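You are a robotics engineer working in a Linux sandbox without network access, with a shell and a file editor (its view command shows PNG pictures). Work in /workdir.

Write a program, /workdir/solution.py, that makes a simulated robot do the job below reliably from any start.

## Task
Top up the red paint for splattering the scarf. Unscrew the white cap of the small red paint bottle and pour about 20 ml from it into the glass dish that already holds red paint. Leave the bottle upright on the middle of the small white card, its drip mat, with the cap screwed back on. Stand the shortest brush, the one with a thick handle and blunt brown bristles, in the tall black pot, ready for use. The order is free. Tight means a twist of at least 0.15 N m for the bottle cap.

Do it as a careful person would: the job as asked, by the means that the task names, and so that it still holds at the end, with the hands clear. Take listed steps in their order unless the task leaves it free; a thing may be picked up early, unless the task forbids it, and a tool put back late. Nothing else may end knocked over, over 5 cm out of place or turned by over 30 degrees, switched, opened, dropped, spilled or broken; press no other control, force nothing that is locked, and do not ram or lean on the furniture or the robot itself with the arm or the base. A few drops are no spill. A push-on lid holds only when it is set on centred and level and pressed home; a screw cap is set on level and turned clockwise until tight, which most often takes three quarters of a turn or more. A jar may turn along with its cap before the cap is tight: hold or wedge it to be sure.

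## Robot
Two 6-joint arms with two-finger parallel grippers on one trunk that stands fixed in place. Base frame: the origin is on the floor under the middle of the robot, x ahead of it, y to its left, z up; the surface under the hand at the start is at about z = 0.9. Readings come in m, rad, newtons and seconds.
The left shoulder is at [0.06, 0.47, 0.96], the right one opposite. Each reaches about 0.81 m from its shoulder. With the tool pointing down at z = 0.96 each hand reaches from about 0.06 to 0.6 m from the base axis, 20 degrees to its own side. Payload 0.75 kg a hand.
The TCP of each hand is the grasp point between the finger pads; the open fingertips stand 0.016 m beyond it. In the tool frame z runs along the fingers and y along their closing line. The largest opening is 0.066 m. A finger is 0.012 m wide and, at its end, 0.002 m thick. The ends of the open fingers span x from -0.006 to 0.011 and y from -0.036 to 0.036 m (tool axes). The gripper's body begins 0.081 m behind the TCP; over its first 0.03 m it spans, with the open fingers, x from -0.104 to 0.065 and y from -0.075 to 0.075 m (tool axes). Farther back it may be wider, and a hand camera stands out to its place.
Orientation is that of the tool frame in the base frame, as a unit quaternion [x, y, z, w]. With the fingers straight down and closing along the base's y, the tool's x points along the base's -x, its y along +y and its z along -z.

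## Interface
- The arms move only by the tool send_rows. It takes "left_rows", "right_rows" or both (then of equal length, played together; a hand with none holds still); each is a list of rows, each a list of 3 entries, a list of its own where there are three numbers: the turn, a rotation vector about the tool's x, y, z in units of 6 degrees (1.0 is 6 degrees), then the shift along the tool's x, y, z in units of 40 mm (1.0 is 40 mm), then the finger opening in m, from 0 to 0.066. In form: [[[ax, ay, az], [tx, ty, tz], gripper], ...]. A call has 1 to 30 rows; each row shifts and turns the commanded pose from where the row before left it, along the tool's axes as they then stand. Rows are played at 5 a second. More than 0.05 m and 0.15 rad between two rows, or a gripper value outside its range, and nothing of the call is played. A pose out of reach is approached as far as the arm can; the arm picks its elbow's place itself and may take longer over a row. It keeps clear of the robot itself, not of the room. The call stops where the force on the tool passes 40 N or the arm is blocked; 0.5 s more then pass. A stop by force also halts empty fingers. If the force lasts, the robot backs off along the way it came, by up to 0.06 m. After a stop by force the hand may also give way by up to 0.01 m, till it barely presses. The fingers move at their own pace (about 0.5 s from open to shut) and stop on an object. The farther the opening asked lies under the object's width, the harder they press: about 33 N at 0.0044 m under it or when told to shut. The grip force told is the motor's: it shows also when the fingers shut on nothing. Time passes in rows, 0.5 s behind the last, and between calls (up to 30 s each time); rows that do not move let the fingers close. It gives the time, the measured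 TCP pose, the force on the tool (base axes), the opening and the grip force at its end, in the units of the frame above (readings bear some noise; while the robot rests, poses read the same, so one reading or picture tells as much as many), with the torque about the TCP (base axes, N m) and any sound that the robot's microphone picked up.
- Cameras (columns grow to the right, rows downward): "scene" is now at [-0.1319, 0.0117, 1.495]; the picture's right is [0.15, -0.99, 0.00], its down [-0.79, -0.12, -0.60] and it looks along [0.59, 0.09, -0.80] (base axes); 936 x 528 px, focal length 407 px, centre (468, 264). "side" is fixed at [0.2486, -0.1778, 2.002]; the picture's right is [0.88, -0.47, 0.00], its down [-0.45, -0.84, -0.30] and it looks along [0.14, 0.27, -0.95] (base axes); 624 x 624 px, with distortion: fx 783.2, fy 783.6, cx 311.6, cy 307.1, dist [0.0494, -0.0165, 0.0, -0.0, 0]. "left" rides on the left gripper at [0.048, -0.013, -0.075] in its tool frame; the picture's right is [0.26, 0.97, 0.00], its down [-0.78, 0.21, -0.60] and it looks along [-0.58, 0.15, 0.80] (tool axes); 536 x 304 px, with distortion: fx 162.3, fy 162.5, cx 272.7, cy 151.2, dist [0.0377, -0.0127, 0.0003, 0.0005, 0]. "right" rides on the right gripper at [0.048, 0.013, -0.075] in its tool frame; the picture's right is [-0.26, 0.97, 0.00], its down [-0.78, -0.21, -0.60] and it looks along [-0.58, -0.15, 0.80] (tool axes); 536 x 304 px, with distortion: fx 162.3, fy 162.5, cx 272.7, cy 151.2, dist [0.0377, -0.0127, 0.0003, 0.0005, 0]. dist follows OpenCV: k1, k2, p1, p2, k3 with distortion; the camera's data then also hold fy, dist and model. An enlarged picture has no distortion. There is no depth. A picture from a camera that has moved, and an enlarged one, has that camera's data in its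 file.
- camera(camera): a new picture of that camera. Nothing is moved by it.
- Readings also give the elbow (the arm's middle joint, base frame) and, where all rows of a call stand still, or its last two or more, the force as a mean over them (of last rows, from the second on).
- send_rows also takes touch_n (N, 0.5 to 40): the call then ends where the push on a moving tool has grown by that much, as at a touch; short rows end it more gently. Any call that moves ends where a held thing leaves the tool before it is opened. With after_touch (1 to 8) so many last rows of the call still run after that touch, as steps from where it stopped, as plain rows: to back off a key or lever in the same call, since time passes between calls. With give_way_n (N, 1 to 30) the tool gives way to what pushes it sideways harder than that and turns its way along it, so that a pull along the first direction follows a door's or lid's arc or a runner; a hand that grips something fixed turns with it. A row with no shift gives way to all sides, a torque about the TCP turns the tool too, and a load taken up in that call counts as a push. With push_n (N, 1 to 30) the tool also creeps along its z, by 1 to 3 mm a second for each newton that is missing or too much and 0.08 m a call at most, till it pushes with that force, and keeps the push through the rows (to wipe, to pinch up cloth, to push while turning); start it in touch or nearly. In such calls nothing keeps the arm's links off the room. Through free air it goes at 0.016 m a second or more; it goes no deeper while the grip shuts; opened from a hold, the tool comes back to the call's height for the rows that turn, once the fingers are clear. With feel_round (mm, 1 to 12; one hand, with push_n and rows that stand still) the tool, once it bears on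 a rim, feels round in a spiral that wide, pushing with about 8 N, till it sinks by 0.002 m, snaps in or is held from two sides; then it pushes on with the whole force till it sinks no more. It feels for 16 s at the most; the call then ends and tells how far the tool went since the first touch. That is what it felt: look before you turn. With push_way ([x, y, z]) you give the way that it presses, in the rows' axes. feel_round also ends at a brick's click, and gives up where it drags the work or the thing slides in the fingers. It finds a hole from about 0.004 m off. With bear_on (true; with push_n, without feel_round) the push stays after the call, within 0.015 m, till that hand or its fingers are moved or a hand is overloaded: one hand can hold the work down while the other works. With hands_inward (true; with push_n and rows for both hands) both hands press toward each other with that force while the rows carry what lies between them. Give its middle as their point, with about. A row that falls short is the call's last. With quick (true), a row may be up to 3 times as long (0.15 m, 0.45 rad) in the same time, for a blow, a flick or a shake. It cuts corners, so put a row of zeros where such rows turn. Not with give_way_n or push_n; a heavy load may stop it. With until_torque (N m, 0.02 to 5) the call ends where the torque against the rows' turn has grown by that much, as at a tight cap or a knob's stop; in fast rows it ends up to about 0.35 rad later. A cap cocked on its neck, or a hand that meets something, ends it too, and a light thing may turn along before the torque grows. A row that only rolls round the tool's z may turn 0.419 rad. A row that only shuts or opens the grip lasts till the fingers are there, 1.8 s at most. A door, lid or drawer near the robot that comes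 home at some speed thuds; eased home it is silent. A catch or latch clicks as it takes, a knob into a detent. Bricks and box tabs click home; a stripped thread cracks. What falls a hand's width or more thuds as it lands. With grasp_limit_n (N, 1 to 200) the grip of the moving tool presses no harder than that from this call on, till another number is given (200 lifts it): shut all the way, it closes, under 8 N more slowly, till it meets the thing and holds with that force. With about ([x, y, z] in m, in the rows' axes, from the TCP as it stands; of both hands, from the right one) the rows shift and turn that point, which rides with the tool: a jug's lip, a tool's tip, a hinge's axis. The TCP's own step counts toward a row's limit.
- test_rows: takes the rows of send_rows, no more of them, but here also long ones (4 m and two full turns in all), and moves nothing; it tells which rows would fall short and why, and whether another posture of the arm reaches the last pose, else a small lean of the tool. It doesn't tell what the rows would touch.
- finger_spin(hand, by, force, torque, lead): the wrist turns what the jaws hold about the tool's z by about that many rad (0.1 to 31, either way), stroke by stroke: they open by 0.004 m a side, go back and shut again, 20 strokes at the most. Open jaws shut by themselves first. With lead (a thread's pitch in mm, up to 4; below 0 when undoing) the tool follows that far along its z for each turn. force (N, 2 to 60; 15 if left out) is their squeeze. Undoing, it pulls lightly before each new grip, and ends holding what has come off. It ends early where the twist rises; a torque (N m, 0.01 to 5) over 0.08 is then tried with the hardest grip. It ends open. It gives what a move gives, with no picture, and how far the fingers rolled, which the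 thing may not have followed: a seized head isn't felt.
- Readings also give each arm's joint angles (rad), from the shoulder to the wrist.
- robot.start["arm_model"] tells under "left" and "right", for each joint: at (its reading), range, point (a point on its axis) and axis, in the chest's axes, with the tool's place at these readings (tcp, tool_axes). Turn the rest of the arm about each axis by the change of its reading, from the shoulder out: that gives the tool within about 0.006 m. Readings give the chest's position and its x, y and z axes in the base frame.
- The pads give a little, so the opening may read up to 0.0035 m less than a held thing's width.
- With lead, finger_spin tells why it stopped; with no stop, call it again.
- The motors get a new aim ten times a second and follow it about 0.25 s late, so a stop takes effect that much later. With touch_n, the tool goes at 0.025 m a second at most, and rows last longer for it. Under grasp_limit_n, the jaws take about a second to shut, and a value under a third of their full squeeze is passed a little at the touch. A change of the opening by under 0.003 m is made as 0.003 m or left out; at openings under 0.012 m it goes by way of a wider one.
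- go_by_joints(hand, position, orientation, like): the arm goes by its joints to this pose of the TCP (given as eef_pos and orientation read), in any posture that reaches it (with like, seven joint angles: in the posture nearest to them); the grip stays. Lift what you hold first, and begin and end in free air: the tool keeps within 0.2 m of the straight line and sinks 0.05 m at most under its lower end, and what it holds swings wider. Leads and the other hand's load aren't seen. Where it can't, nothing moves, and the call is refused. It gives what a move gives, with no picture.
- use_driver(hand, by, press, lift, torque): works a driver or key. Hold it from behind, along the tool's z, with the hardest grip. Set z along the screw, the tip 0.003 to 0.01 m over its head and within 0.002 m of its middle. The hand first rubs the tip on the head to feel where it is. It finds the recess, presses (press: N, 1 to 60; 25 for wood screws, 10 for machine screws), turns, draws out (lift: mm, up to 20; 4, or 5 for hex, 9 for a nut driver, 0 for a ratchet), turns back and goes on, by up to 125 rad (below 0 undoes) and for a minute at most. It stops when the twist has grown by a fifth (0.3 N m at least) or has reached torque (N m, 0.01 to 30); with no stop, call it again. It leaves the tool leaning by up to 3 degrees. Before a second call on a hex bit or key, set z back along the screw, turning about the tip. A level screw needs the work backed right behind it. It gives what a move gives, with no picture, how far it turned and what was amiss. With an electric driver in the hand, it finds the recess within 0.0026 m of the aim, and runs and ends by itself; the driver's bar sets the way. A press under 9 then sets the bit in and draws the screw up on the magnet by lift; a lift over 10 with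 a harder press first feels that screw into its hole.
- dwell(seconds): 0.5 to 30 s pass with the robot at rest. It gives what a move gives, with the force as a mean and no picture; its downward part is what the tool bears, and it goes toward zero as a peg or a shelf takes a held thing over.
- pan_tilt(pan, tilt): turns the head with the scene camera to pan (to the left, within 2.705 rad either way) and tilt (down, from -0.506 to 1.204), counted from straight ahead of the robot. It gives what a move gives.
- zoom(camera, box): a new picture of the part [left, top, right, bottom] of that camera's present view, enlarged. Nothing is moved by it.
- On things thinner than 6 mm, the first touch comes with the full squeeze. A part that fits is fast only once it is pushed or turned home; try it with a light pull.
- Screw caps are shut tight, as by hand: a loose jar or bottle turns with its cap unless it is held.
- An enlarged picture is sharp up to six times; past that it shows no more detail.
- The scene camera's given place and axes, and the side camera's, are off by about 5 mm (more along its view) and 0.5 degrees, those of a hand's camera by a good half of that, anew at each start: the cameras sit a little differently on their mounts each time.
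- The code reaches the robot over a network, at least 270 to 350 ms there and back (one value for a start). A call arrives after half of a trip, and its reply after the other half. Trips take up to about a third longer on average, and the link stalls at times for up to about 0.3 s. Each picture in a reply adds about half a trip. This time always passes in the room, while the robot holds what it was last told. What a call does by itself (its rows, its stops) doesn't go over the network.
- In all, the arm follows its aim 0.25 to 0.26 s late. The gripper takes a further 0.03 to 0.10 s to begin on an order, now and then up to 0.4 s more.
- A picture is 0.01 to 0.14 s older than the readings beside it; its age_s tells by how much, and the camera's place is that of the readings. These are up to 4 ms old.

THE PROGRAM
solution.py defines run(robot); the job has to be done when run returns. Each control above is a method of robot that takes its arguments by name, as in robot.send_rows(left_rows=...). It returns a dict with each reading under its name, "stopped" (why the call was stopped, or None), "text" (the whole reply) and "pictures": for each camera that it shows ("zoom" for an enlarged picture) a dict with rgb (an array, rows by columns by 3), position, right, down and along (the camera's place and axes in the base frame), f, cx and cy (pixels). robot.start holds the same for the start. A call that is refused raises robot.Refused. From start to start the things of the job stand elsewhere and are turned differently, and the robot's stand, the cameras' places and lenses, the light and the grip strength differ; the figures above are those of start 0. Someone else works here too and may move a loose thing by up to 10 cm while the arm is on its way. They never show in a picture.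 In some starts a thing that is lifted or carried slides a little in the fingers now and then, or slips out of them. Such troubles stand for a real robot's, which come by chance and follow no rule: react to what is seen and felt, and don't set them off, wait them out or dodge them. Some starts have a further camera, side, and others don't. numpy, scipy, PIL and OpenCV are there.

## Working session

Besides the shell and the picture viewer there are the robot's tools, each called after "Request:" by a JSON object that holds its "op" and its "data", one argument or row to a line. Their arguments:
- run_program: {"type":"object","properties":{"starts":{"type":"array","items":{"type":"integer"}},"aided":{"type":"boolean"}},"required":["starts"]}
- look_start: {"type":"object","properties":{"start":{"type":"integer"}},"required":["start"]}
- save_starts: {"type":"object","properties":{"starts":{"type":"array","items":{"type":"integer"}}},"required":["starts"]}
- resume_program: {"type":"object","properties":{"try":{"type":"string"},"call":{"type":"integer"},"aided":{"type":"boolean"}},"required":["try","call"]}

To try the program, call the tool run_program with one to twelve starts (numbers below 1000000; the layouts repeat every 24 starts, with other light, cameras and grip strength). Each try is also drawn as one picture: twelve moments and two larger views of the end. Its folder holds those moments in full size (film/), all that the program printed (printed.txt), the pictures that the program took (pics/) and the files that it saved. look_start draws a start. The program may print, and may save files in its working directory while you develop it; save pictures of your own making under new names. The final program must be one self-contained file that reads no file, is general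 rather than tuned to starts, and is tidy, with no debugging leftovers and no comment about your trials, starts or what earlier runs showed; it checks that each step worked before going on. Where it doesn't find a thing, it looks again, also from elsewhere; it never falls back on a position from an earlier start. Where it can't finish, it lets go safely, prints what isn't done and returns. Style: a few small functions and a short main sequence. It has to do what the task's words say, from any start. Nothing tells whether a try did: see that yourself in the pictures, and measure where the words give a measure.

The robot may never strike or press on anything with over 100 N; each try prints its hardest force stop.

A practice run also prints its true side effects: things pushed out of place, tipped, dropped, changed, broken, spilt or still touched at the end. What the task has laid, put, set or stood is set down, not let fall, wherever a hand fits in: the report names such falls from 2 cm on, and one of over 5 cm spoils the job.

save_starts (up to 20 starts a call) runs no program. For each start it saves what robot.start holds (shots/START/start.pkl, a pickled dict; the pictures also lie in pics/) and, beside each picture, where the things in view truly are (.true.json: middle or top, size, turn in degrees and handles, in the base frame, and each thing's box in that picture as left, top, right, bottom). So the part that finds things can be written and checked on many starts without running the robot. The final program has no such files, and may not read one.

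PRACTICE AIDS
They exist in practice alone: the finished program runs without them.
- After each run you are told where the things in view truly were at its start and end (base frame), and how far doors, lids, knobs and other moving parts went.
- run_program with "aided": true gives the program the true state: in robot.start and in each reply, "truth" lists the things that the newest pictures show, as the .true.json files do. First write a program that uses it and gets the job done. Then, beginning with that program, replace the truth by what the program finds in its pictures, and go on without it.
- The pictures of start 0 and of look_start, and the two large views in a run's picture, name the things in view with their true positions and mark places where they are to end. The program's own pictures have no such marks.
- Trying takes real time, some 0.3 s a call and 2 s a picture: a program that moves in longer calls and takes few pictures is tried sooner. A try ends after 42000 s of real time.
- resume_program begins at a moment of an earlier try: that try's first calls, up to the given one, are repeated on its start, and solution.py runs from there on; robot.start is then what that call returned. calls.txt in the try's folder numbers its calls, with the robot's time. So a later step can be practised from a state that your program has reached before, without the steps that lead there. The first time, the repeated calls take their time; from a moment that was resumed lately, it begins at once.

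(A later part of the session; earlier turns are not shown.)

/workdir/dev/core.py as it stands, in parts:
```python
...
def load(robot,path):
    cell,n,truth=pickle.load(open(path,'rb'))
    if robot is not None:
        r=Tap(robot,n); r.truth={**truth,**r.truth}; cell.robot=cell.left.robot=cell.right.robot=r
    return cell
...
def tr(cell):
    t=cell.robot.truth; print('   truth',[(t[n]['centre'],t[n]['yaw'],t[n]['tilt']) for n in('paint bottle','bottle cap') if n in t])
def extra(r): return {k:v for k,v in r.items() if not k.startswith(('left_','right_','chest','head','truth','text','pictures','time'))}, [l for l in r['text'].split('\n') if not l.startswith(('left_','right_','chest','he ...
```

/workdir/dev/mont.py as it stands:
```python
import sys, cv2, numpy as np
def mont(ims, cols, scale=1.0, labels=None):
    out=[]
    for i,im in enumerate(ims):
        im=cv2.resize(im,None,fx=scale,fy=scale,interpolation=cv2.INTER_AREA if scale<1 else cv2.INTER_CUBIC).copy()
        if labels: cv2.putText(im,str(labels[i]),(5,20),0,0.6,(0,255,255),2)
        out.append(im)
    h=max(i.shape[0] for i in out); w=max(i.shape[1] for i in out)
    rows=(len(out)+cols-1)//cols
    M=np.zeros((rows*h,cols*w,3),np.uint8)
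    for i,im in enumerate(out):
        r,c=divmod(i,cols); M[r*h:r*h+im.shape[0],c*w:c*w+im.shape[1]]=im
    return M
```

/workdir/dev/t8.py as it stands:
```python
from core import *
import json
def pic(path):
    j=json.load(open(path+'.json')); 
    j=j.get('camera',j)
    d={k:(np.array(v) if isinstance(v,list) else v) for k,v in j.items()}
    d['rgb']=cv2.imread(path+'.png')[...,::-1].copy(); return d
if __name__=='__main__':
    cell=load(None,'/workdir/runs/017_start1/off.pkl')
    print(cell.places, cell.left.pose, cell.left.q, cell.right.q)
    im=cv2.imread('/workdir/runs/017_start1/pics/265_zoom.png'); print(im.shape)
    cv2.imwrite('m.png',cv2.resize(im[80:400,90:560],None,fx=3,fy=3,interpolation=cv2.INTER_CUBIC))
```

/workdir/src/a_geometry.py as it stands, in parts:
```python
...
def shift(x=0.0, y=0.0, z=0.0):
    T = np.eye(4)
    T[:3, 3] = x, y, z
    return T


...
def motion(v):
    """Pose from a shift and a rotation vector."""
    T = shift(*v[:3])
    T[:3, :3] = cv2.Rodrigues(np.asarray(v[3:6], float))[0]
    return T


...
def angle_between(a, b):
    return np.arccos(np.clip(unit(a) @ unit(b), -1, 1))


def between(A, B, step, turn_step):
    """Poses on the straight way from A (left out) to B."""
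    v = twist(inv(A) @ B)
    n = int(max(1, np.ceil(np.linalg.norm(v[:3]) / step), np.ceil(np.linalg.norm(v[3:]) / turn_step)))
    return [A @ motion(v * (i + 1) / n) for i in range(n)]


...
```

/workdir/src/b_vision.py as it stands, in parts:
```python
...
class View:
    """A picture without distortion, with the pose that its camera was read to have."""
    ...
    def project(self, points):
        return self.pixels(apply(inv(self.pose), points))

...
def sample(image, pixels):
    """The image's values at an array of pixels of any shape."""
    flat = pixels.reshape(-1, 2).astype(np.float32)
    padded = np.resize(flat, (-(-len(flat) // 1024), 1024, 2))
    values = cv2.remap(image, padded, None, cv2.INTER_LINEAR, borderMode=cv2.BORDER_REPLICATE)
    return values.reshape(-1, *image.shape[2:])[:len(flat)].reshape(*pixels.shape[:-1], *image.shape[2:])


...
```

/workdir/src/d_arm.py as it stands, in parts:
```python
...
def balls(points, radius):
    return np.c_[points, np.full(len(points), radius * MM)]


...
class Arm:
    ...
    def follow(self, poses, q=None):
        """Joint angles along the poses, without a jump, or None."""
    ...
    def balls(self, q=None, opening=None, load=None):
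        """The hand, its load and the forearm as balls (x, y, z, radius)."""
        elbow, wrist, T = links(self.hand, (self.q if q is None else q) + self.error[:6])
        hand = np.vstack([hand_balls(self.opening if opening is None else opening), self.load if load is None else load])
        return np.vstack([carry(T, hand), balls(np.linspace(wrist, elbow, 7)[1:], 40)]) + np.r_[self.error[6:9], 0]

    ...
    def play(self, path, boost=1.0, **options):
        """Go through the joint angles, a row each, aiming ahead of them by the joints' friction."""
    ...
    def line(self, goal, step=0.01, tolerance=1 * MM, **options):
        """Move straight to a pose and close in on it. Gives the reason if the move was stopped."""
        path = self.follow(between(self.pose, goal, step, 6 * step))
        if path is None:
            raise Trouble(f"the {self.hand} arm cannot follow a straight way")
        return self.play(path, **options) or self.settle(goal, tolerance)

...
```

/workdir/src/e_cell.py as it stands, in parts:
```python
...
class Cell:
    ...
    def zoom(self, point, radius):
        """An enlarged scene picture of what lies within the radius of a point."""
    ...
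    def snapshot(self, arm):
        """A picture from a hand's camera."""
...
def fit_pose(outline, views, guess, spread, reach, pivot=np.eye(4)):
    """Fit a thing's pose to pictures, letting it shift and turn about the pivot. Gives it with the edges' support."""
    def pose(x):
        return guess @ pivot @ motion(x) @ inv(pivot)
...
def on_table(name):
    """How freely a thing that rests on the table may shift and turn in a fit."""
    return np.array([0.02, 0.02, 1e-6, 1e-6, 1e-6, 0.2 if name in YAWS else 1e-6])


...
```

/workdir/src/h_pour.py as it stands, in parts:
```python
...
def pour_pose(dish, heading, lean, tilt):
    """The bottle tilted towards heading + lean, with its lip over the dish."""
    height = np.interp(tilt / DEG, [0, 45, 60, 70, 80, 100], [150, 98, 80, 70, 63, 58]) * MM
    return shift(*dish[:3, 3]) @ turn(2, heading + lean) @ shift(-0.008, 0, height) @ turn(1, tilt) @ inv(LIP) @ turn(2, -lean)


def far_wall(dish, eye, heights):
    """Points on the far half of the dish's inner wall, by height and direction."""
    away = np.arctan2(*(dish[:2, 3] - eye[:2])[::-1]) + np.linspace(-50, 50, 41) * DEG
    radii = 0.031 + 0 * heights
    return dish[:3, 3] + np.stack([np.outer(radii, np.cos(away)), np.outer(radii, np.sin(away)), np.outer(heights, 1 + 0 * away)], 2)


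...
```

Request:
{"op": "resume_program", "data": {
  "try": "017_start1",
  "call": 230,
  "aided": true
}}

```text
start 1: the program ran to its end; ended at 502 s after 72 calls; force stops 0; side effects: red bottle is still touched; red bottle/cap is still touched; picture: runs/018_start1/film.png
truly, at the start (base frame, m): paint bottle middle [0.501, -0.1, 0.948], turned -90.0 degrees; red paint dish middle [0.369, 0.02, 0.918], turned -17.0 degrees; blank gift card middle [0.425, -0.09, 0.9], turned 0.0 degrees; stencil brush middle [0.336, -0.234, 0.907], turned -80.0 degrees; brush pot middle [0.443, -0.308, 0.962], turned 169.0 degrees; bottle cap middle [0.502, -0.1, 0.988], turned -90.0 degrees; yellow paint dish middle [0.631, -0.262, 0.918], turned 70.0 degrees
truly, at the end (base frame, m): paint bottle middle [0.356, 0.004, 1.007], turned -59.0 degrees; red paint dish middle [0.369, 0.02, 0.918], turned -17.0 degrees; blank gift card middle [0.425, -0.09, 0.9], turned 0.0 degrees; stencil brush middle [0.336, -0.234, 0.907], turned -80.0 degrees; brush pot middle [0.443, -0.308, 0.962], turned 169.0 degrees; bottle cap middle [0.283, -0.277, 1.025], turned -131.0 degrees; water glass middle [0.674, 0.005, 0.98], turned -90.0 degrees; yellow paint dish middle [0.631, -0.262, 0.918], turned 70.0 degrees; bottle cap middle [0.756, -0.003, 1.026], turned -120.0 degrees; test sheet middle [0.66, 0.26, 0.9], its own corners [[0.56, 0.412, 0.9], [0.55, 0.115, 0.9], [0.76, 0.108, 0.9], [0.77, 0.404, 0.902]], 100% lying open; bottle cap middle [0.762, -0.071, 0.988], turned -70.0 degrees; paint bottle middle [0.762, -0.071, 0.947], turned -70.0 degrees; black paint dish middle [0.712, -0.275, 0.918], turned 30.0 degrees; bottle cap middle [0.8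, -0.038, 1.026], turned -82.0 degrees; paint bottle middle [0.8, -0.038, 0.968], turned -82.0 degrees
 453.6 tilt 66.30104560275986 lip [0.7066 0.8108 1.2313] ({'stopped': None, "left joints allow a turn about the tool's z of": [2.793, -3.142]}, ["left joints allow a turn about the tool's z of: [2.793, -3.142]"])
   truth [([0.339, -0.026, 0.968], -44.0, 69), ([0.283, -0.277, 1.024], -131.0, 3)]
68 271 458.8 tilt 68.40713198653671 lip [-0.3615  0.6358  0.5255] ({'stopped': None, "left joints allow a turn about the tool's z of": [2.967, -3.142]}, ["left joints allow a turn about the tool's z of: [2.967, -3.142]"])
   truth [([0.338, -0.026, 0.968], -43.0, 71), ([0.283, -0.277, 1.024], -131.0, 3)]
70 275 463.9 tilt 70.3203242166515 lip [-0.4426  0.3909  1.5286] ({'stopped': None, "left joints allow a turn about the tool's z of": [2.967, -3.142]}, ["left joints allow a turn about the tool's z of: [2.967, -3.142]"])
   truth [([0.337, -0.026, 0.968], -43.0, 73), ([0.283, -0.277, 1.024], -131.0, 3)]
72 279 469.1 tilt 72.3942888118057 lip [-0.2767  0.5127  1.2515] ({'stopped': None, "left joints allow a turn about the tool's z of": [2.967, -2.967]}, ["left joints allow a turn about the tool's z of: [2.967, -2.967]"])
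   truth [([0.338, -0.026, 0.968], -42.0, 75), ([0.283, -0.277, 1.024], -131.0, 3)]
74 283 474.4 tilt 74.17318002811474 lip [0.1397 1.1288 1.7413] ({'stopped': None, "left joints allow a turn about the tool's z of": [2.967, -2.967]}, ["left joints allow a turn about the tool's z of: [2.967, -2.967]"])
   truth [([0.338, -0.026, 0.969], -41.0, 77), ([0.283, -0.277, 1.024], -131.0, 3)]
76 287 479.5 tilt 76.23624588850828 lip [1.2431 1.7982 1.431 ] ({'stopped': None, "left joints allow a turn about the tool's z of": [2.967, -2.967]}, ["left joints allow a turn about the tool's z of: [2.967, -2.967]"])
   truth [([0.339, -0.025, 0.969], -40.0, 79), ([0.283, -0.277, 1.025], -131.0, 3)]
78 291 484.7 tilt 78.01513216958888 lip [1.495  1.9997 1.2366] ({'stopped': None, "left joints allow a turn about the tool's z of": [3.142, -2.967]}, ["left joints allow a turn about the tool's z of: [3.142, -2.967]"])
   truth [([0.339, -0.025, 0.969], -39.0, 81), ([0.283, -0.277, 1.025], -131.0, 3)]
80 295 489.8 tilt 80.48065721916375 lip [1.3001 1.3261 2.0367] ({'stopped': None, "left joints allow a turn about the tool's z of": [3.142, -2.967]}, ["left joints allow a turn about the tool's z of: [3.142, -2.967]"])
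   truth [([0.339, -0.026, 0.97], -38.0, 83), ([0.283, -0.277, 1.025], -131.0, 3)]
5.87 times; it has an f, cx and cy of its own
== checkpoint poured call 302
```

```bash
cd /workdir/dev; head -32 ../runs/018_start1/printed.txt | cut -c1-200; python - <<'E'
import glob,cv2
from mont import mont
fs=sorted(glob.glob('/workdir/runs/018_start1/pics/*zoom.png'))
fs=[f for f in fs if int(f.split('/')[-1][:3])>272]
print(len(fs))
ims=[cv2.resize(cv2.imread(f)[:,204:732],(270,270),interpolation=cv2.INTER_AREA) for f in fs]
cv2.imwrite('m.png',mont(ims,6,1,[f.split('/')[-1][:3] for f in fs]))
E
```

```text
0 0
   held [  2.4   0.3   2.7   0.1 -29.9  -1.9] 0.62
[[-0.0548 -0.0048 -0.9985  0.0441]
 [-0.0002  1.     -0.0048  0.0005]
 [ 0.9985 -0.0001 -0.0548  0.005 ]
 [ 0.      0.      0.      1.    ]]
[  5.2416 -15.     -45.       0.      14.6412   3.8644]
[ 5.2811 15.     45.      0.     24.9106  3.8626]
[  5.7406 -30.     -15.       0.0244   2.6967   3.9777]
[ 10.4053 -30.     -60.       0.1707  18.5786   3.9845]
[ 13.2028   0.     -60.       0.5854  10.909    3.9845]
[ 13.3561 -15.     -60.       0.6098  22.5207   3.9845]
[13.3571 15.     60.      0.6707 25.5179  3.9824]
[13.3648  0.     60.      0.5366 29.3868  3.9824]
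   held [ -2.5  -0.1   0.4  -0.  -19.4   0.8] 0.62
[[-0.0742 -0.0056 -0.9972  0.0415]
 [-0.0002  1.     -0.0056  0.0003]
 [ 0.9972 -0.0002 -0.0742  0.0062]
 [ 0.      0.      0.      1.    ]]
== checkpoint p45 call 250
50 251 431.5 tilt 49.10452843778062 lip [-0.8028  0.9846 -6.9327] ({'stopped': None, "left joints allow a turn about the tool's z of": [2.618, -3.316]}, ["left joints allow a turn about the tool's z o
   truth [([0.339, -0.022, 0.965], -51.0, 52), ([0.283, -0.276, 1.023], -131.0, 3)]
55 255 437.3 tilt 55.31267182207575 lip [-0.7069  0.0689 -0.9067] ({'stopped': None, "left joints allow a turn about the tool's z of": [2.618, -3.316]}, ["left joints allow a turn about the tool's z o
   truth [([0.339, -0.024, 0.969], -49.0, 58), ([0.283, -0.276, 1.023], -131.0, 3)]
60 259 443.1 tilt 60.30298399589266 lip [ 0.8409  0.8017 -0.5421] ({'stopped': None, "left joints allow a turn about the tool's z of": [2.793, -3.142]}, ["left joints allow a turn about the tool's z o
   truth [([0.339, -0.025, 0.968], -47.0, 63), ([0.283, -0.276, 1.023], -131.0, 3)]
63 263 448.3 tilt 63.128146057239896 lip [ 0.2146  0.1874 -0.6525] ({'stopped': None, "left joints allow a turn about the tool's z of": [2.793, -3.142]}, ["left joints allow a turn about the tool's z 
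   truth [([0.339, -0.026, 0.967], -46.0, 66), ([0.283, -0.277, 1.024], -131.0, 3)]
66 267 453.6 tilt 66.30104560275986 lip [0.7066 0.8108 1.2313] ({'stopped': None, "left joints allow a turn about the tool's z of": [2.793, -3.142]}, ["left joints allow a turn about the tool's z of: 
   truth [([0.339, -0.026, 0.968], -44.0, 69), ([0.283, -0.277, 1.024], -131.0, 3)]
68 271 458.8 tilt 68.40713198653671 lip [-0.3615  0.6358  0.5255] ({'stopped': None, "left joints allow a turn about the tool's z of": [2.967, -3.142]}, ["left joints allow a turn about the tool's z o
   truth [([0.338, -0.026, 0.968], -43.0, 71), ([0.283, -0.277, 1.024], -131.0, 3)]
30
```

View /workdir/dev/m.png

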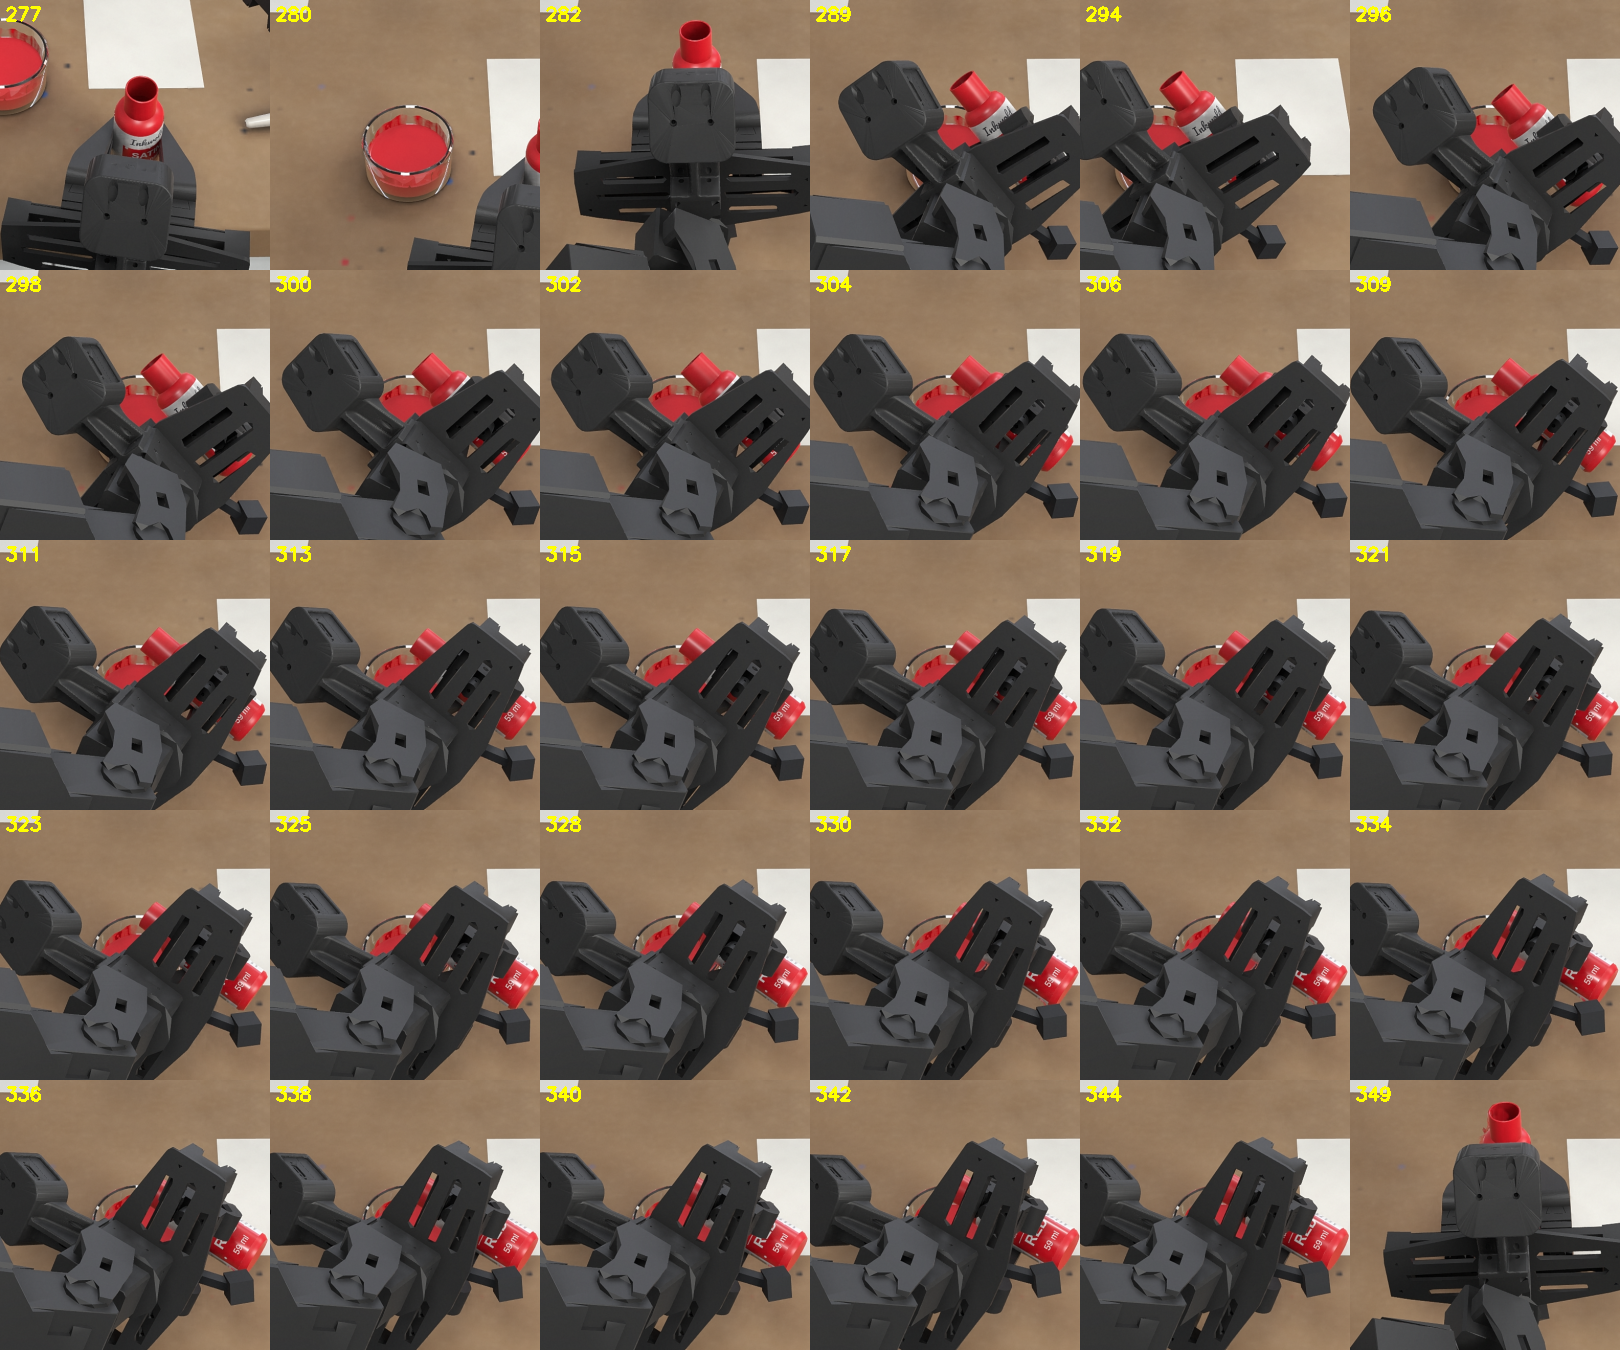

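```bash
cd /workdir; cat > solution.py <<'E'
import sys; sys.path.insert(0,'/workdir/dev')
from core import *
def run(robot):
    cell=load(robot,'/workdir/runs/018_start1/poured.pkl'); L,R=cell.arms; robot=cell.robot
    B,heading,lean=pickle.load(open('/workdir/runs/018_start1/pour.pkl','rb')); dish=cell.places['dish']
    z=lambda: cell.zoom(dish[:3,3]+UP*.04,.04)
    L.line(shift(-.06,-.09,0)@L.pose,tolerance=.01); z()
    out=[]
    def rec(): 
        v=[cell.zoom(L.pose[:3,3],.2),cell.snapshot(L),cell.zoom(L.pose[:3,3],.07)]; out.append((v,L.pose,L.balls(),dict(robot.truth))); tr(cell)
    rec()
    for h in (-45,-70):
      L.line(pour_pose(dish,h*DEG,0,0)@inv(B),tolerance=.01); rec()
      for l in (-50,):
        L.play(L.follow([pour_pose(dish,h*DEG,l*DEG,t*DEG)@inv(B) for t in range(3,73,3)])); rec(); z()
        L.play(L.follow([pour_pose(dish,h*DEG,l*DEG,t*DEG)@inv(B) for t in range(69,-1,-3)]))
    pickle.dump((out,B),open('out.pkl','wb'))
E
```

```text
(no output)
```

Request:
{"op": "resume_program", "data": {
  "try": "018_start1",
  "call": 302,
  "aided": true
}}

```text
start 1: the program crashed; ended at 536 s after 23 calls; force stops 0; side effects: red bottle is still touched; red bottle/cap is still touched; picture: runs/019_start1/film.png
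truly, at the start (base frame, m): paint bottle middle [0.501, -0.1, 0.948], turned -90.0 degrees; red paint dish middle [0.369, 0.02, 0.918], turned -17.0 degrees; blank gift card middle [0.425, -0.09, 0.9], turned 0.0 degrees; stencil brush middle [0.336, -0.234, 0.907], turned -80.0 degrees; brush pot middle [0.443, -0.308, 0.962], turned 169.0 degrees; bottle cap middle [0.502, -0.1, 0.988], turned -90.0 degrees; yellow paint dish middle [0.631, -0.262, 0.918], turned 70.0 degrees
truly, at the end (base frame, m): paint bottle middle [0.362, 0.038, 1.005], turned -126.0 degrees; red paint dish middle [0.369, 0.02, 0.918], turned -17.0 degrees; blank gift card middle [0.425, -0.09, 0.9], turned 0.0 degrees; stencil brush middle [0.336, -0.234, 0.907], turned -80.0 degrees; brush pot middle [0.443, -0.308, 0.962], turned 169.0 degrees; bottle cap middle [0.282, -0.277, 1.025], turned -129.0 degrees; water glass middle [0.674, 0.005, 0.98], turned -90.0 degrees; yellow paint dish middle [0.631, -0.262, 0.918], turned 70.0 degrees; test sheet middle [0.66, 0.26, 0.9], its own corners [[0.56, 0.412, 0.9], [0.55, 0.115, 0.9], [0.76, 0.108, 0.9], [0.77, 0.404, 0.902]], 100% lying open; bottle cap middle [0.756, -0.003, 1.026], turned -120.0 degrees; bottle cap middle [0.762, -0.071, 0.988], turned -70.0 degrees; paint bottle middle [0.762, -0.071, 0.947], turned -70.0 degrees; black paint dish middle [0.712, -0.275, 0.918], turned 30.0 degrees; bottle cap middle [0.8, -0.038, 1.026], turned -82.0 degrees; paint bottle middle [0.8, -0.038, 0.968], turned -82.0 degrees
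   truth [([0.298, -0.086, 1.006], -56.0, 3), ([0.282, -0.277, 1.024], -129.0, 3)]
   truth [([0.353, 0.036, 1.0], -101.0, 2), ([0.282, -0.277, 1.024], -129.0, 3)]
   truth [([0.37, 0.077, 0.968], -115.0, 73), ([0.282, -0.277, 1.025], -129.0, 3)]
   truth [([0.362, 0.038, 1.004], -126.0, 1), ([0.282, -0.277, 1.025], -129.0, 3)]
Traceback (most recent call last):
  File "solution.py", line 15, in run
    L.play(L.follow([pour_pose(dish,h*DEG,l*DEG,t*DEG)@inv(B) for t in range(3,73,3)])); rec(); z()
    ~~~~~~^^^^^^^^^^^^^^^^^^^^^^^^^^^^^^^^^^^^^^^^^^^^^^^^^^^^^^^^^^^^^^^^^^^^^^^^^^^^^
  File "/workdir/src/d_arm.py", line 102, in play
    for first in range(0, len(path), 30):
                          ~~~^^^^^^
TypeError: object of type 'NoneType' has no len()
```

```bash
cd /workdir/dev; ls ../runs/019_start1/pics | tail -32 | grep png | tr '\n' ' '; python - <<'E'
import glob,cv2
from mont import mont
fs=sorted(glob.glob('/workdir/runs/019_start1/pics/*.png'))
fs=[f for f in fs if int(f.split('/')[-1][:3])>=346]+['/workdir/runs/018_start1/pics/280_zoom.png']+sorted(glob.glob('/workdir/runs/018_start1/pics/*left.png'))[-3:]
ims=[cv2.resize(cv2.imread(f),(536,302),interpolation=cv2.INTER_AREA) for f in fs]
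cv2.imwrite('m.png',mont(ims,3,1,[f.split('/')[-1][:3] for f in fs]))
E
```

```text
351_zoom.png 353_zoom.png 354_zoom.png 356_left.png 357_zoom.png 359_zoom.png 361_left.png 362_zoom.png 364_zoom.png 366_left.png 367_zoom.png 368_zoom.png 372_zoom.png 374_left.png 375_zoom.png 
```

View /workdir/dev/m.png

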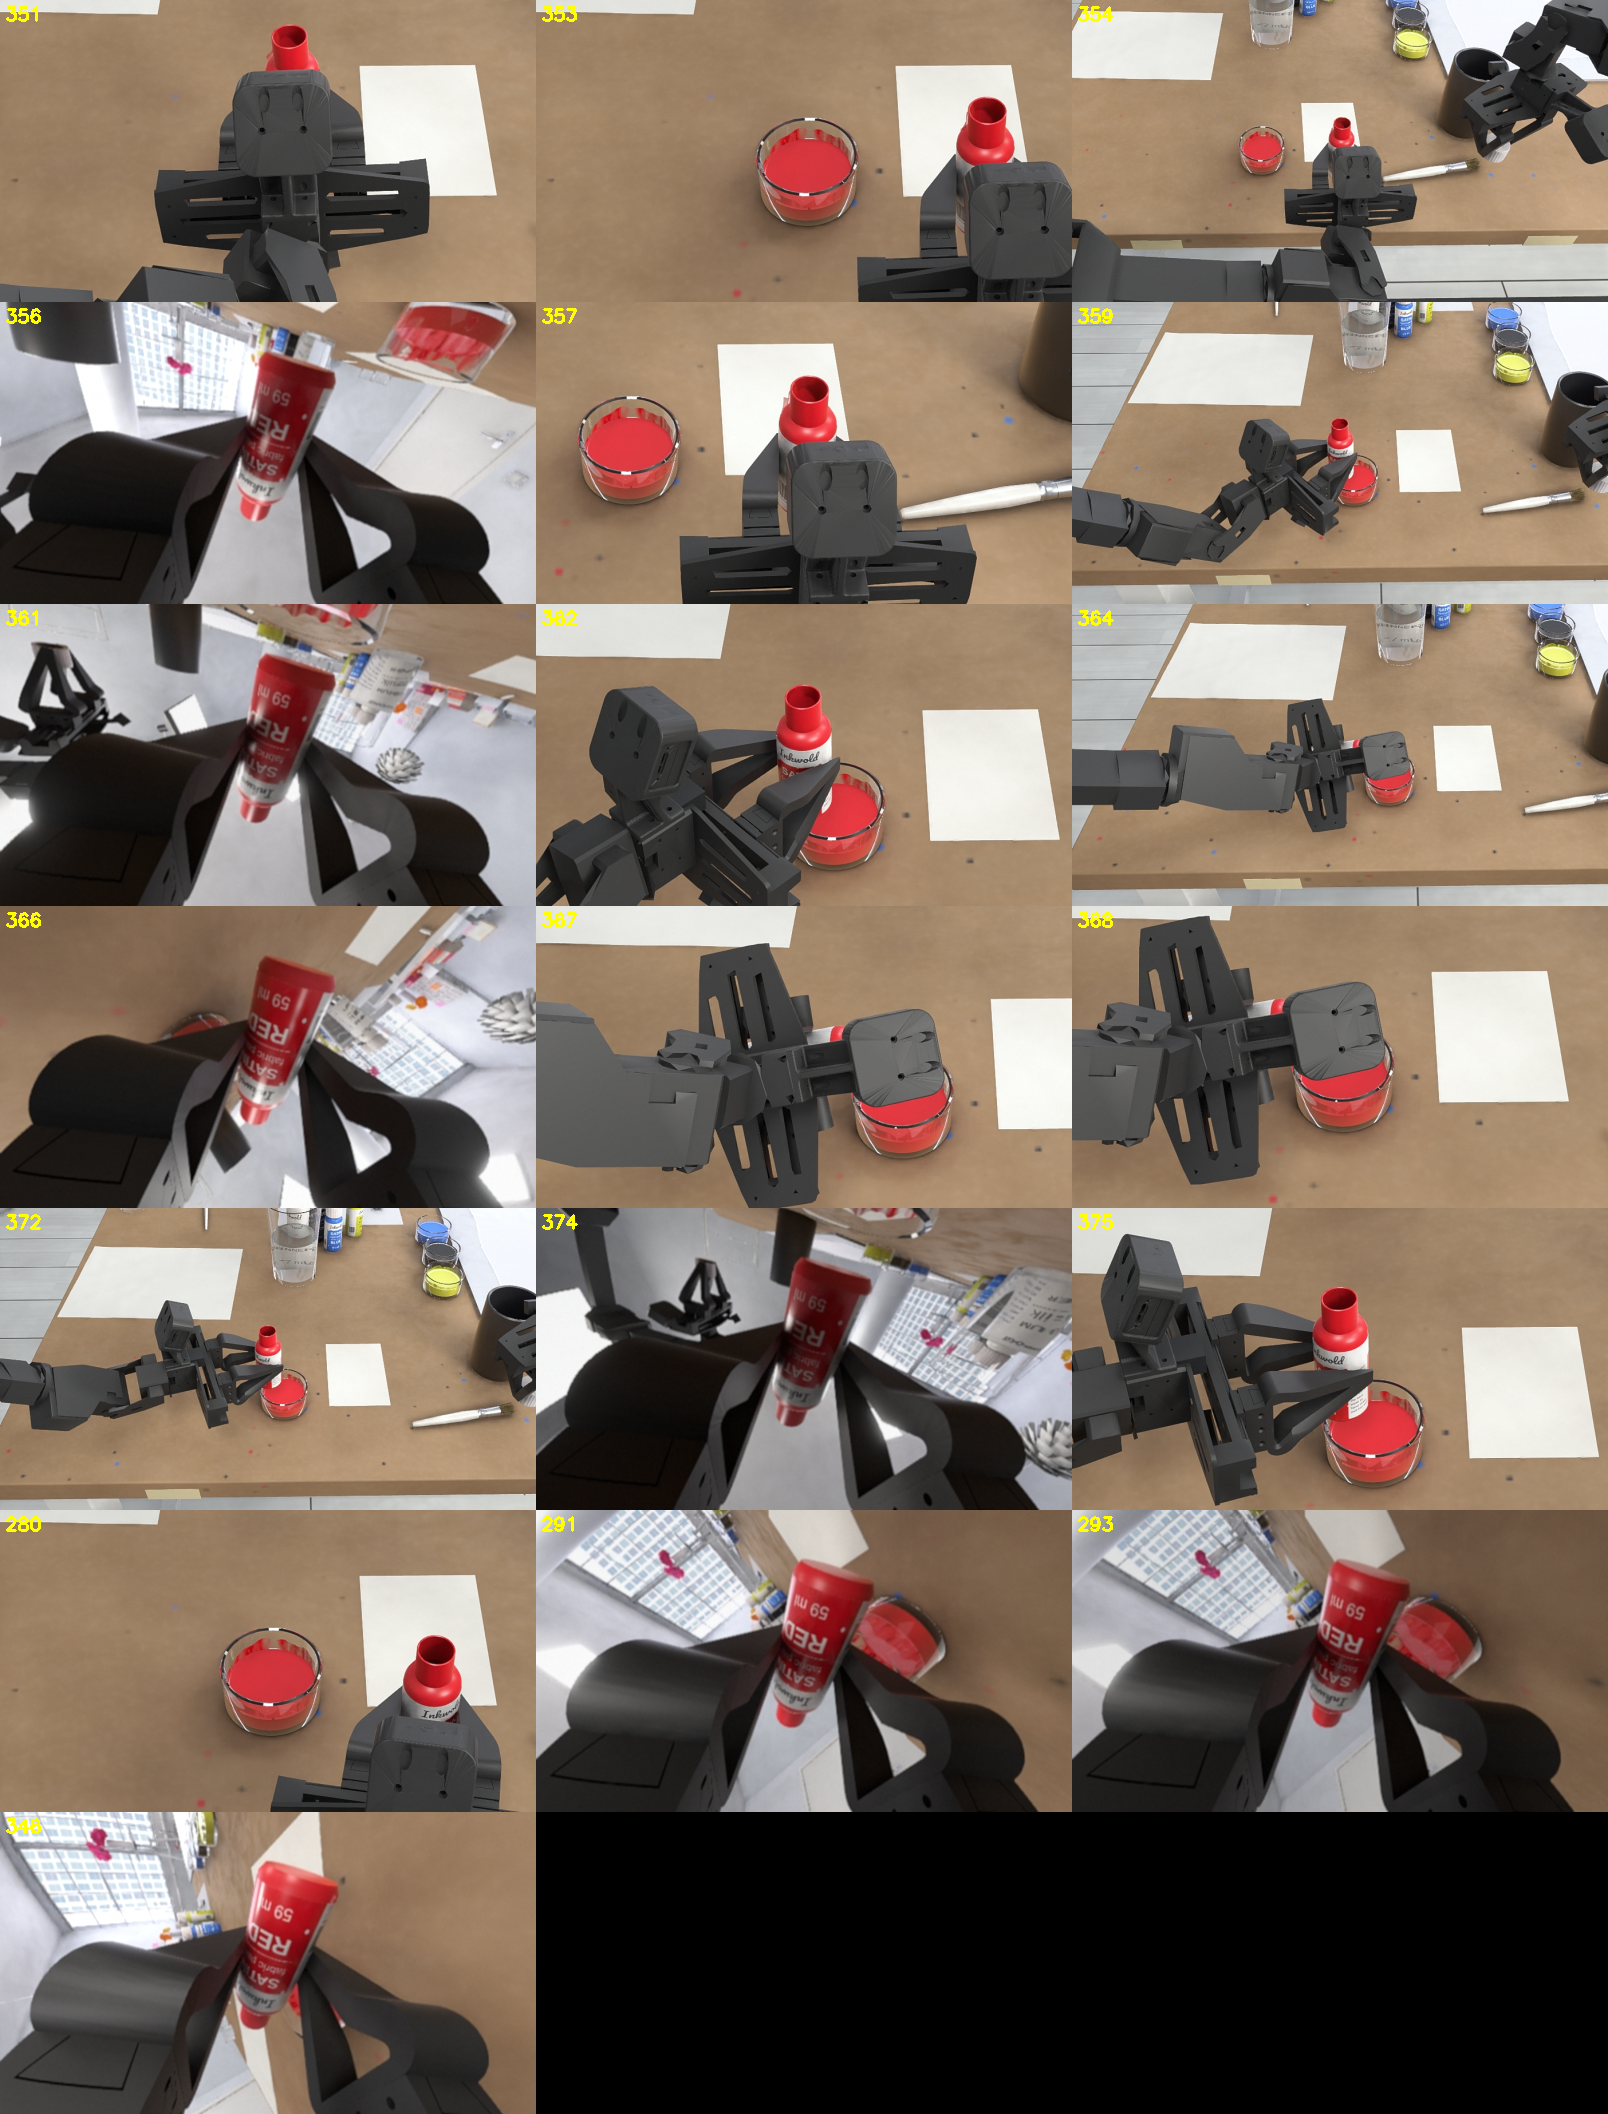

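```bash
cd /workdir/dev; cat > t9.py <<'E'
from t8 import *
cell=load(None,'/workdir/runs/018_start1/poured.pkl')
dish=cell.places['dish']
ims=[]
for f in ['018_start1/pics/280_zoom','019_start1/pics/353_zoom','019_start1/pics/375_zoom']:
    v=View(pic('/workdir/runs/'+f)); v.pose=v.read@motion(cell.head)
    d,s=fit_pose(OUTLINES['dish'],[v],dish,on_table('dish'),20); print(d[:3,3],s)
    hs=np.arange(8,36,.1)*MM
    P=far_wall(d,v.pose[:3,3],hs)
    strip=sample(v.rgb,v.project(P))
    lab=sample(v.lab,v.project(P))
    g=np.linalg.norm(lab[2:]-lab[:-2],axis=2)
    m=np.median(g,1); pk=[(round(hs[i+1]*1e3,1),round(float(m[i]),2)) for i in range(1,len(m)-1) if m[i]>=m[i-1] and m[i]>=m[i+1] and m[i]>.5]; print(pk)
    c=v.project(d[:3,3]+UP*.02).astype(int)
    ims.append(np.vstack([cv2.resize(v.rgb[c[1]-110:c[1]+110,c[0]-110:c[0]+110,::-1],(550,550),interpolation=cv2.INTER_CUBIC),cv2.resize(strip[::-1,::-1,::-1],(550,560),interpolation=cv2.INTER_NEAREST)]))
cv2.imwrite('m.png',np.hstack(ims))
E
python t9.py
```

```text
[0.3722 0.0191 0.9   ] 0.8604651162790697
[(np.float64(14.7), 0.51), (np.float64(16.7), 1.85), (np.float64(17.0), 1.94), (np.float64(17.4), 1.92), (np.float64(23.2), 0.51), (np.float64(23.7), 0.57), (np.float64(24.5), 0.84), (np.float64(24.7), 0.83), (np.float64(24.9), 0.88), (np.float64(25.2), 0.86), (np.float64(25.6), 1.0), (np.float64(25.9), 1.07), (np.float64(26.4), 1.52), (np.float64(27.1), 1.37), (np.float64(27.4), 1.24)]
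[0.3722 0.0191 0.9   ] 0.8604651162790697
[(np.float64(13.8), 0.53), (np.float64(14.9), 0.7), (np.float64(16.7), 1.83), (np.float64(16.9), 1.82), (np.float64(17.2), 1.74), (np.float64(17.4), 1.75), (np.float64(17.6), 1.57), (np.float64(23.0), 0.56), (np.float64(23.4), 0.51), (np.float64(23.6), 0.51), (np.float64(24.1), 0.73), (np.float64(24.6), 0.92), (np.float64(24.8), 0.96), (np.float64(25.4), 1.01), (np.float64(25.6), 1.01), (np.float64(26.5), 1.52), (np.float64(26.7), 1.26), (np.float64(26.9), 1.24), (np.float64(27.2), 1.5), (np.float64(27.4), 1.26)]
[0.3721 0.0193 0.9   ] 0.7441860465116279
[(np.float64(13.7), 0.52), (np.float64(14.2), 0.58), (np.float64(14.4), 0.62), (np.float64(14.7), 0.69), (np.float64(15.0), 0.73), (np.float64(15.9), 1.32), (np.float64(16.0), 1.32), (np.float64(16.4), 1.81), (np.float64(16.8), 2.19), (np.float64(17.3), 2.51), (np.float64(17.7), 2.42), (np.float64(18.1), 1.99), (np.float64(18.6), 1.51), (np.float64(19.2), 0.87), (np.float64(19.9), 0.57), (np.float64(20.1), 0.65), (np.float64(20.7), 0.6), (np.float64(21.0), 0.89), (np.float64(21.4), 0.78), (np.float64(21.8), 0.74), (np.float64(22.2), 0.69), (np.float64(22.4), 0.67), (np.float64(22.6), 0.77), (np.float64(22.8), 0.78), (np.float64(23.0), 0.84), (np.float64(23.3), 0.85), (np.float64(23.5), 0.67), (np.float64(23.8), 0.83), (np.float64(24.2), 0.57), (np.float64(24.5), 0.57), (np.float64(24.8), 0.55), (np.float64(25.1), 0.73), (np.float64(25.6), 0.53), (np.float64(25.8), 0.6), (np.float64(26.1), 0.79), (np.float64(26.3), 0.81), (np.float64(26.6), 0.9), (np.float64(27.2), 1.56), (np.float64(27.6), 1.13), (np.float64(27.9), 0.9)]
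```

View /workdir/dev/m.png

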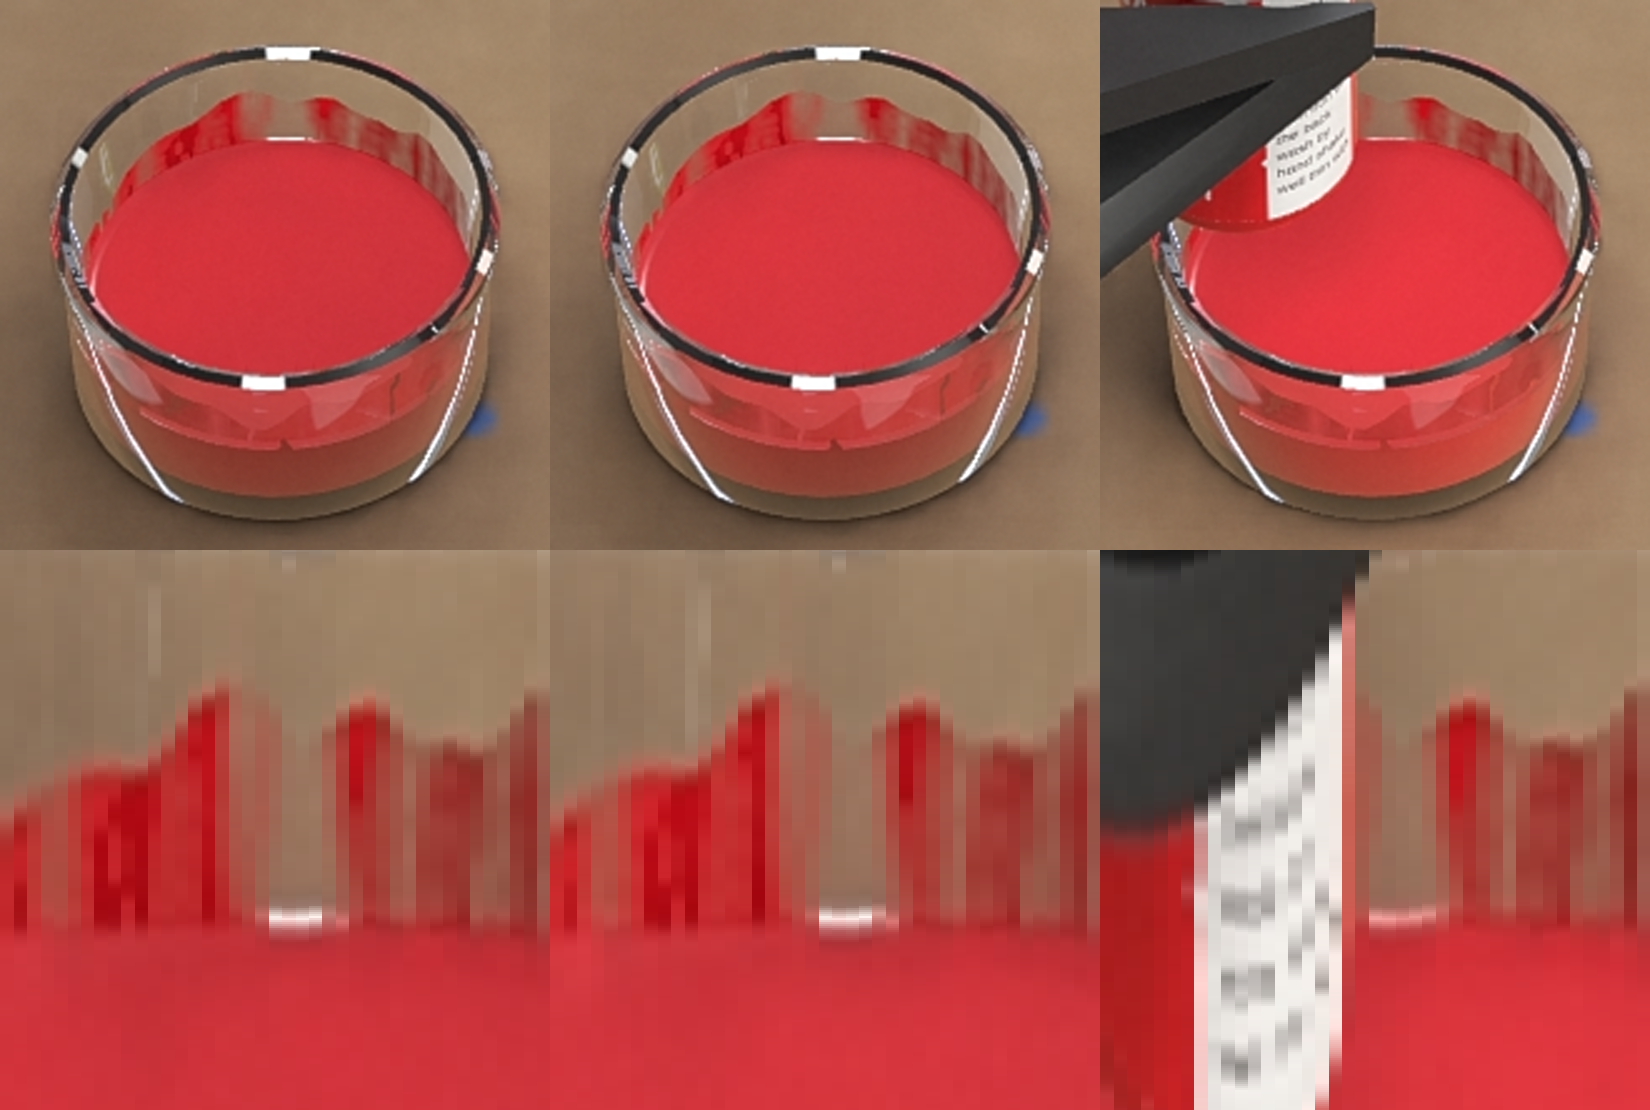

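```bash
cd /workdir; cat > solution.py <<'E'
import sys; sys.path.insert(0,'/workdir/dev')
from core import *
def level(cell,v):
    d,s=fit_pose(OUTLINES['dish'],[v],cell.places['dish'],on_table('dish'),20)
    hs=np.arange(8,34,.1)*MM
    lab=sample(v.lab,v.project(far_wall(d,v.pose[:3,3],hs)))
    m=np.median(np.linalg.norm(lab[6:]-lab[:-6],axis=2),1)
    return [(round(float(hs[i+3]*1e3),1),round(float(m[i]),1)) for i in range(5,len(m)-5) if m[i]==m[i-5:i+6].max() and m[i]>2]
def run(robot):
    cell=load(robot,'/workdir/runs/018_start1/poured.pkl'); L,R=cell.arms; robot=cell.robot
    B,heading,lean=pickle.load(open('/workdir/runs/018_start1/pour.pkl','rb')); dish=cell.places['dish']
    z=lambda: cell.zoom(dish[:3,3]+UP*.04,.04)
    def to(t): return pour_pose(dish,heading,lean,t*DEG)@inv(B)
    aside=shift(-.06,-.09,0)@to(0)
    for t in (84,88,92,96,100,105):
        L.play(L.follow(between(L.pose,to(0),.015,.06)+[to(s) for s in np.arange(4,t+.1,4)]+[to(t)])); 
        robot.dwell(seconds=2); print(t,angle_between((L.pose@B)[:3,2],UP)/DEG,robot.last['left_mean force'],extra(robot.last)); z(); tr(cell)
        try: robot.zoom(camera='side',box=[150,150,450,450])
        except Exception as e: print(e)
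        L.play(L.follow([to(s) for s in np.arange(t-4,0,-4)]+between(to(0),aside,.015,.06)))
        print('level',level(cell,z()))
E
```

```text
(no output)
```

Request:
{"op": "resume_program", "data": {
  "try": "018_start1",
  "call": 302,
  "aided": true
}}

```text
start 1: the program ran to its end; ended at 621 s after 44 calls; force stops 0; side effects: red bottle is still touched; red bottle/cap is still touched; picture: runs/020_start1/film.png
truly, at the start (base frame, m): paint bottle middle [0.501, -0.1, 0.948], turned -90.0 degrees; red paint dish middle [0.369, 0.02, 0.918], turned -17.0 degrees; blank gift card middle [0.425, -0.09, 0.9], turned 0.0 degrees; stencil brush middle [0.336, -0.234, 0.907], turned -80.0 degrees; brush pot middle [0.443, -0.308, 0.962], turned 169.0 degrees; bottle cap middle [0.502, -0.1, 0.988], turned -90.0 degrees; yellow paint dish middle [0.631, -0.262, 0.918], turned 70.0 degrees
truly, at the end (base frame, m): paint bottle middle [0.296, -0.086, 1.004], turned -59.0 degrees; red paint dish middle [0.369, 0.02, 0.918], turned -17.0 degrees; blank gift card middle [0.425, -0.09, 0.9], turned 0.0 degrees; stencil brush middle [0.336, -0.234, 0.907], turned -80.0 degrees; brush pot middle [0.443, -0.308, 0.962], turned 169.0 degrees; bottle cap middle [0.282, -0.277, 1.025], turned -129.0 degrees; yellow paint dish middle [0.631, -0.262, 0.918], turned 70.0 degrees; water glass middle [0.674, 0.005, 0.98], turned -90.0 degrees; black paint dish middle [0.712, -0.275, 0.918], turned 30.0 degrees
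84 82.83686213283458 [4.49, -13.68, -5.08] ({'stopped': None}, [])
   truth [([0.339, -0.025, 0.965], -34.0, 84), ([0.282, -0.277, 1.024], -129.0, 3)]
level [(16.9, 5.8), (25.1, 3.3), (26.5, 4.8), (27.1, 4.8)]
88 88.06273949655906 [2.36, -9.32, -6.88] ({'stopped': None}, [])
   truth [([0.339, -0.026, 0.972], -31.0, 89), ([0.282, -0.277, 1.025], -129.0, 3)]
level [(21.0, 6.3), (24.9, 3.6), (27.1, 5.1)]
92 92.0563136353138 [4.77, -16.58, -4.04] ({'stopped': None}, [])
   truth [([0.339, -0.025, 0.975], -29.0, 93), ([0.282, -0.277, 1.025], -129.0, 3)]
level [(24.4, 8.6), (26.5, 4.5), (27.1, 4.7)]
96 96.2586260125117 [4.34, -15.03, -4.47] ({'stopped': None}, [])
   truth [([0.339, -0.025, 0.979], -30.0, 99), ([0.282, -0.277, 1.025], -129.0, 3)]
level [(27.0, 13.4)]
100 100.4424468188186 [5.05, -15.89, -4.26] ({'stopped': None}, [])
   truth [([0.339, -0.023, 0.98], -27.0, 104), ([0.282, -0.277, 1.025], -129.0, 4)]
level [(28.5, 15.0)]
105 105.74496987590436 [4.03, -10.15, -6.49] ({'stopped': None}, [])
   truth [([0.34, -0.021, 0.983], -25.0, 109), ([0.282, -0.277, 1.025], -129.0, 4)]
level [(29.6, 14.8)]
```

```bash
cd /workdir/dev; python - <<'E'
import glob,cv2
from mont import mont
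fs=sorted(glob.glob('/workdir/runs/020_start1/pics/*.png'))
fs=[f for f in fs if int(f.split('/')[-1][:3])>=352]
ims=[]
for f in fs:
    im=cv2.imread(f)
    if im.shape[1]>700: im=im[100:400,318:618]
    ims.append(cv2.resize(im,(270,270),interpolation=cv2.INTER_AREA))
ims=ims[0::3]+ims[1::3]+ims[2::3]
cv2.imwrite('m.png',mont(ims,6,1,[f.split('/')[-1][:3] for f in fs[0::3]+fs[1::3]+fs[2::3]]))
E
```

```text
(no output)
```

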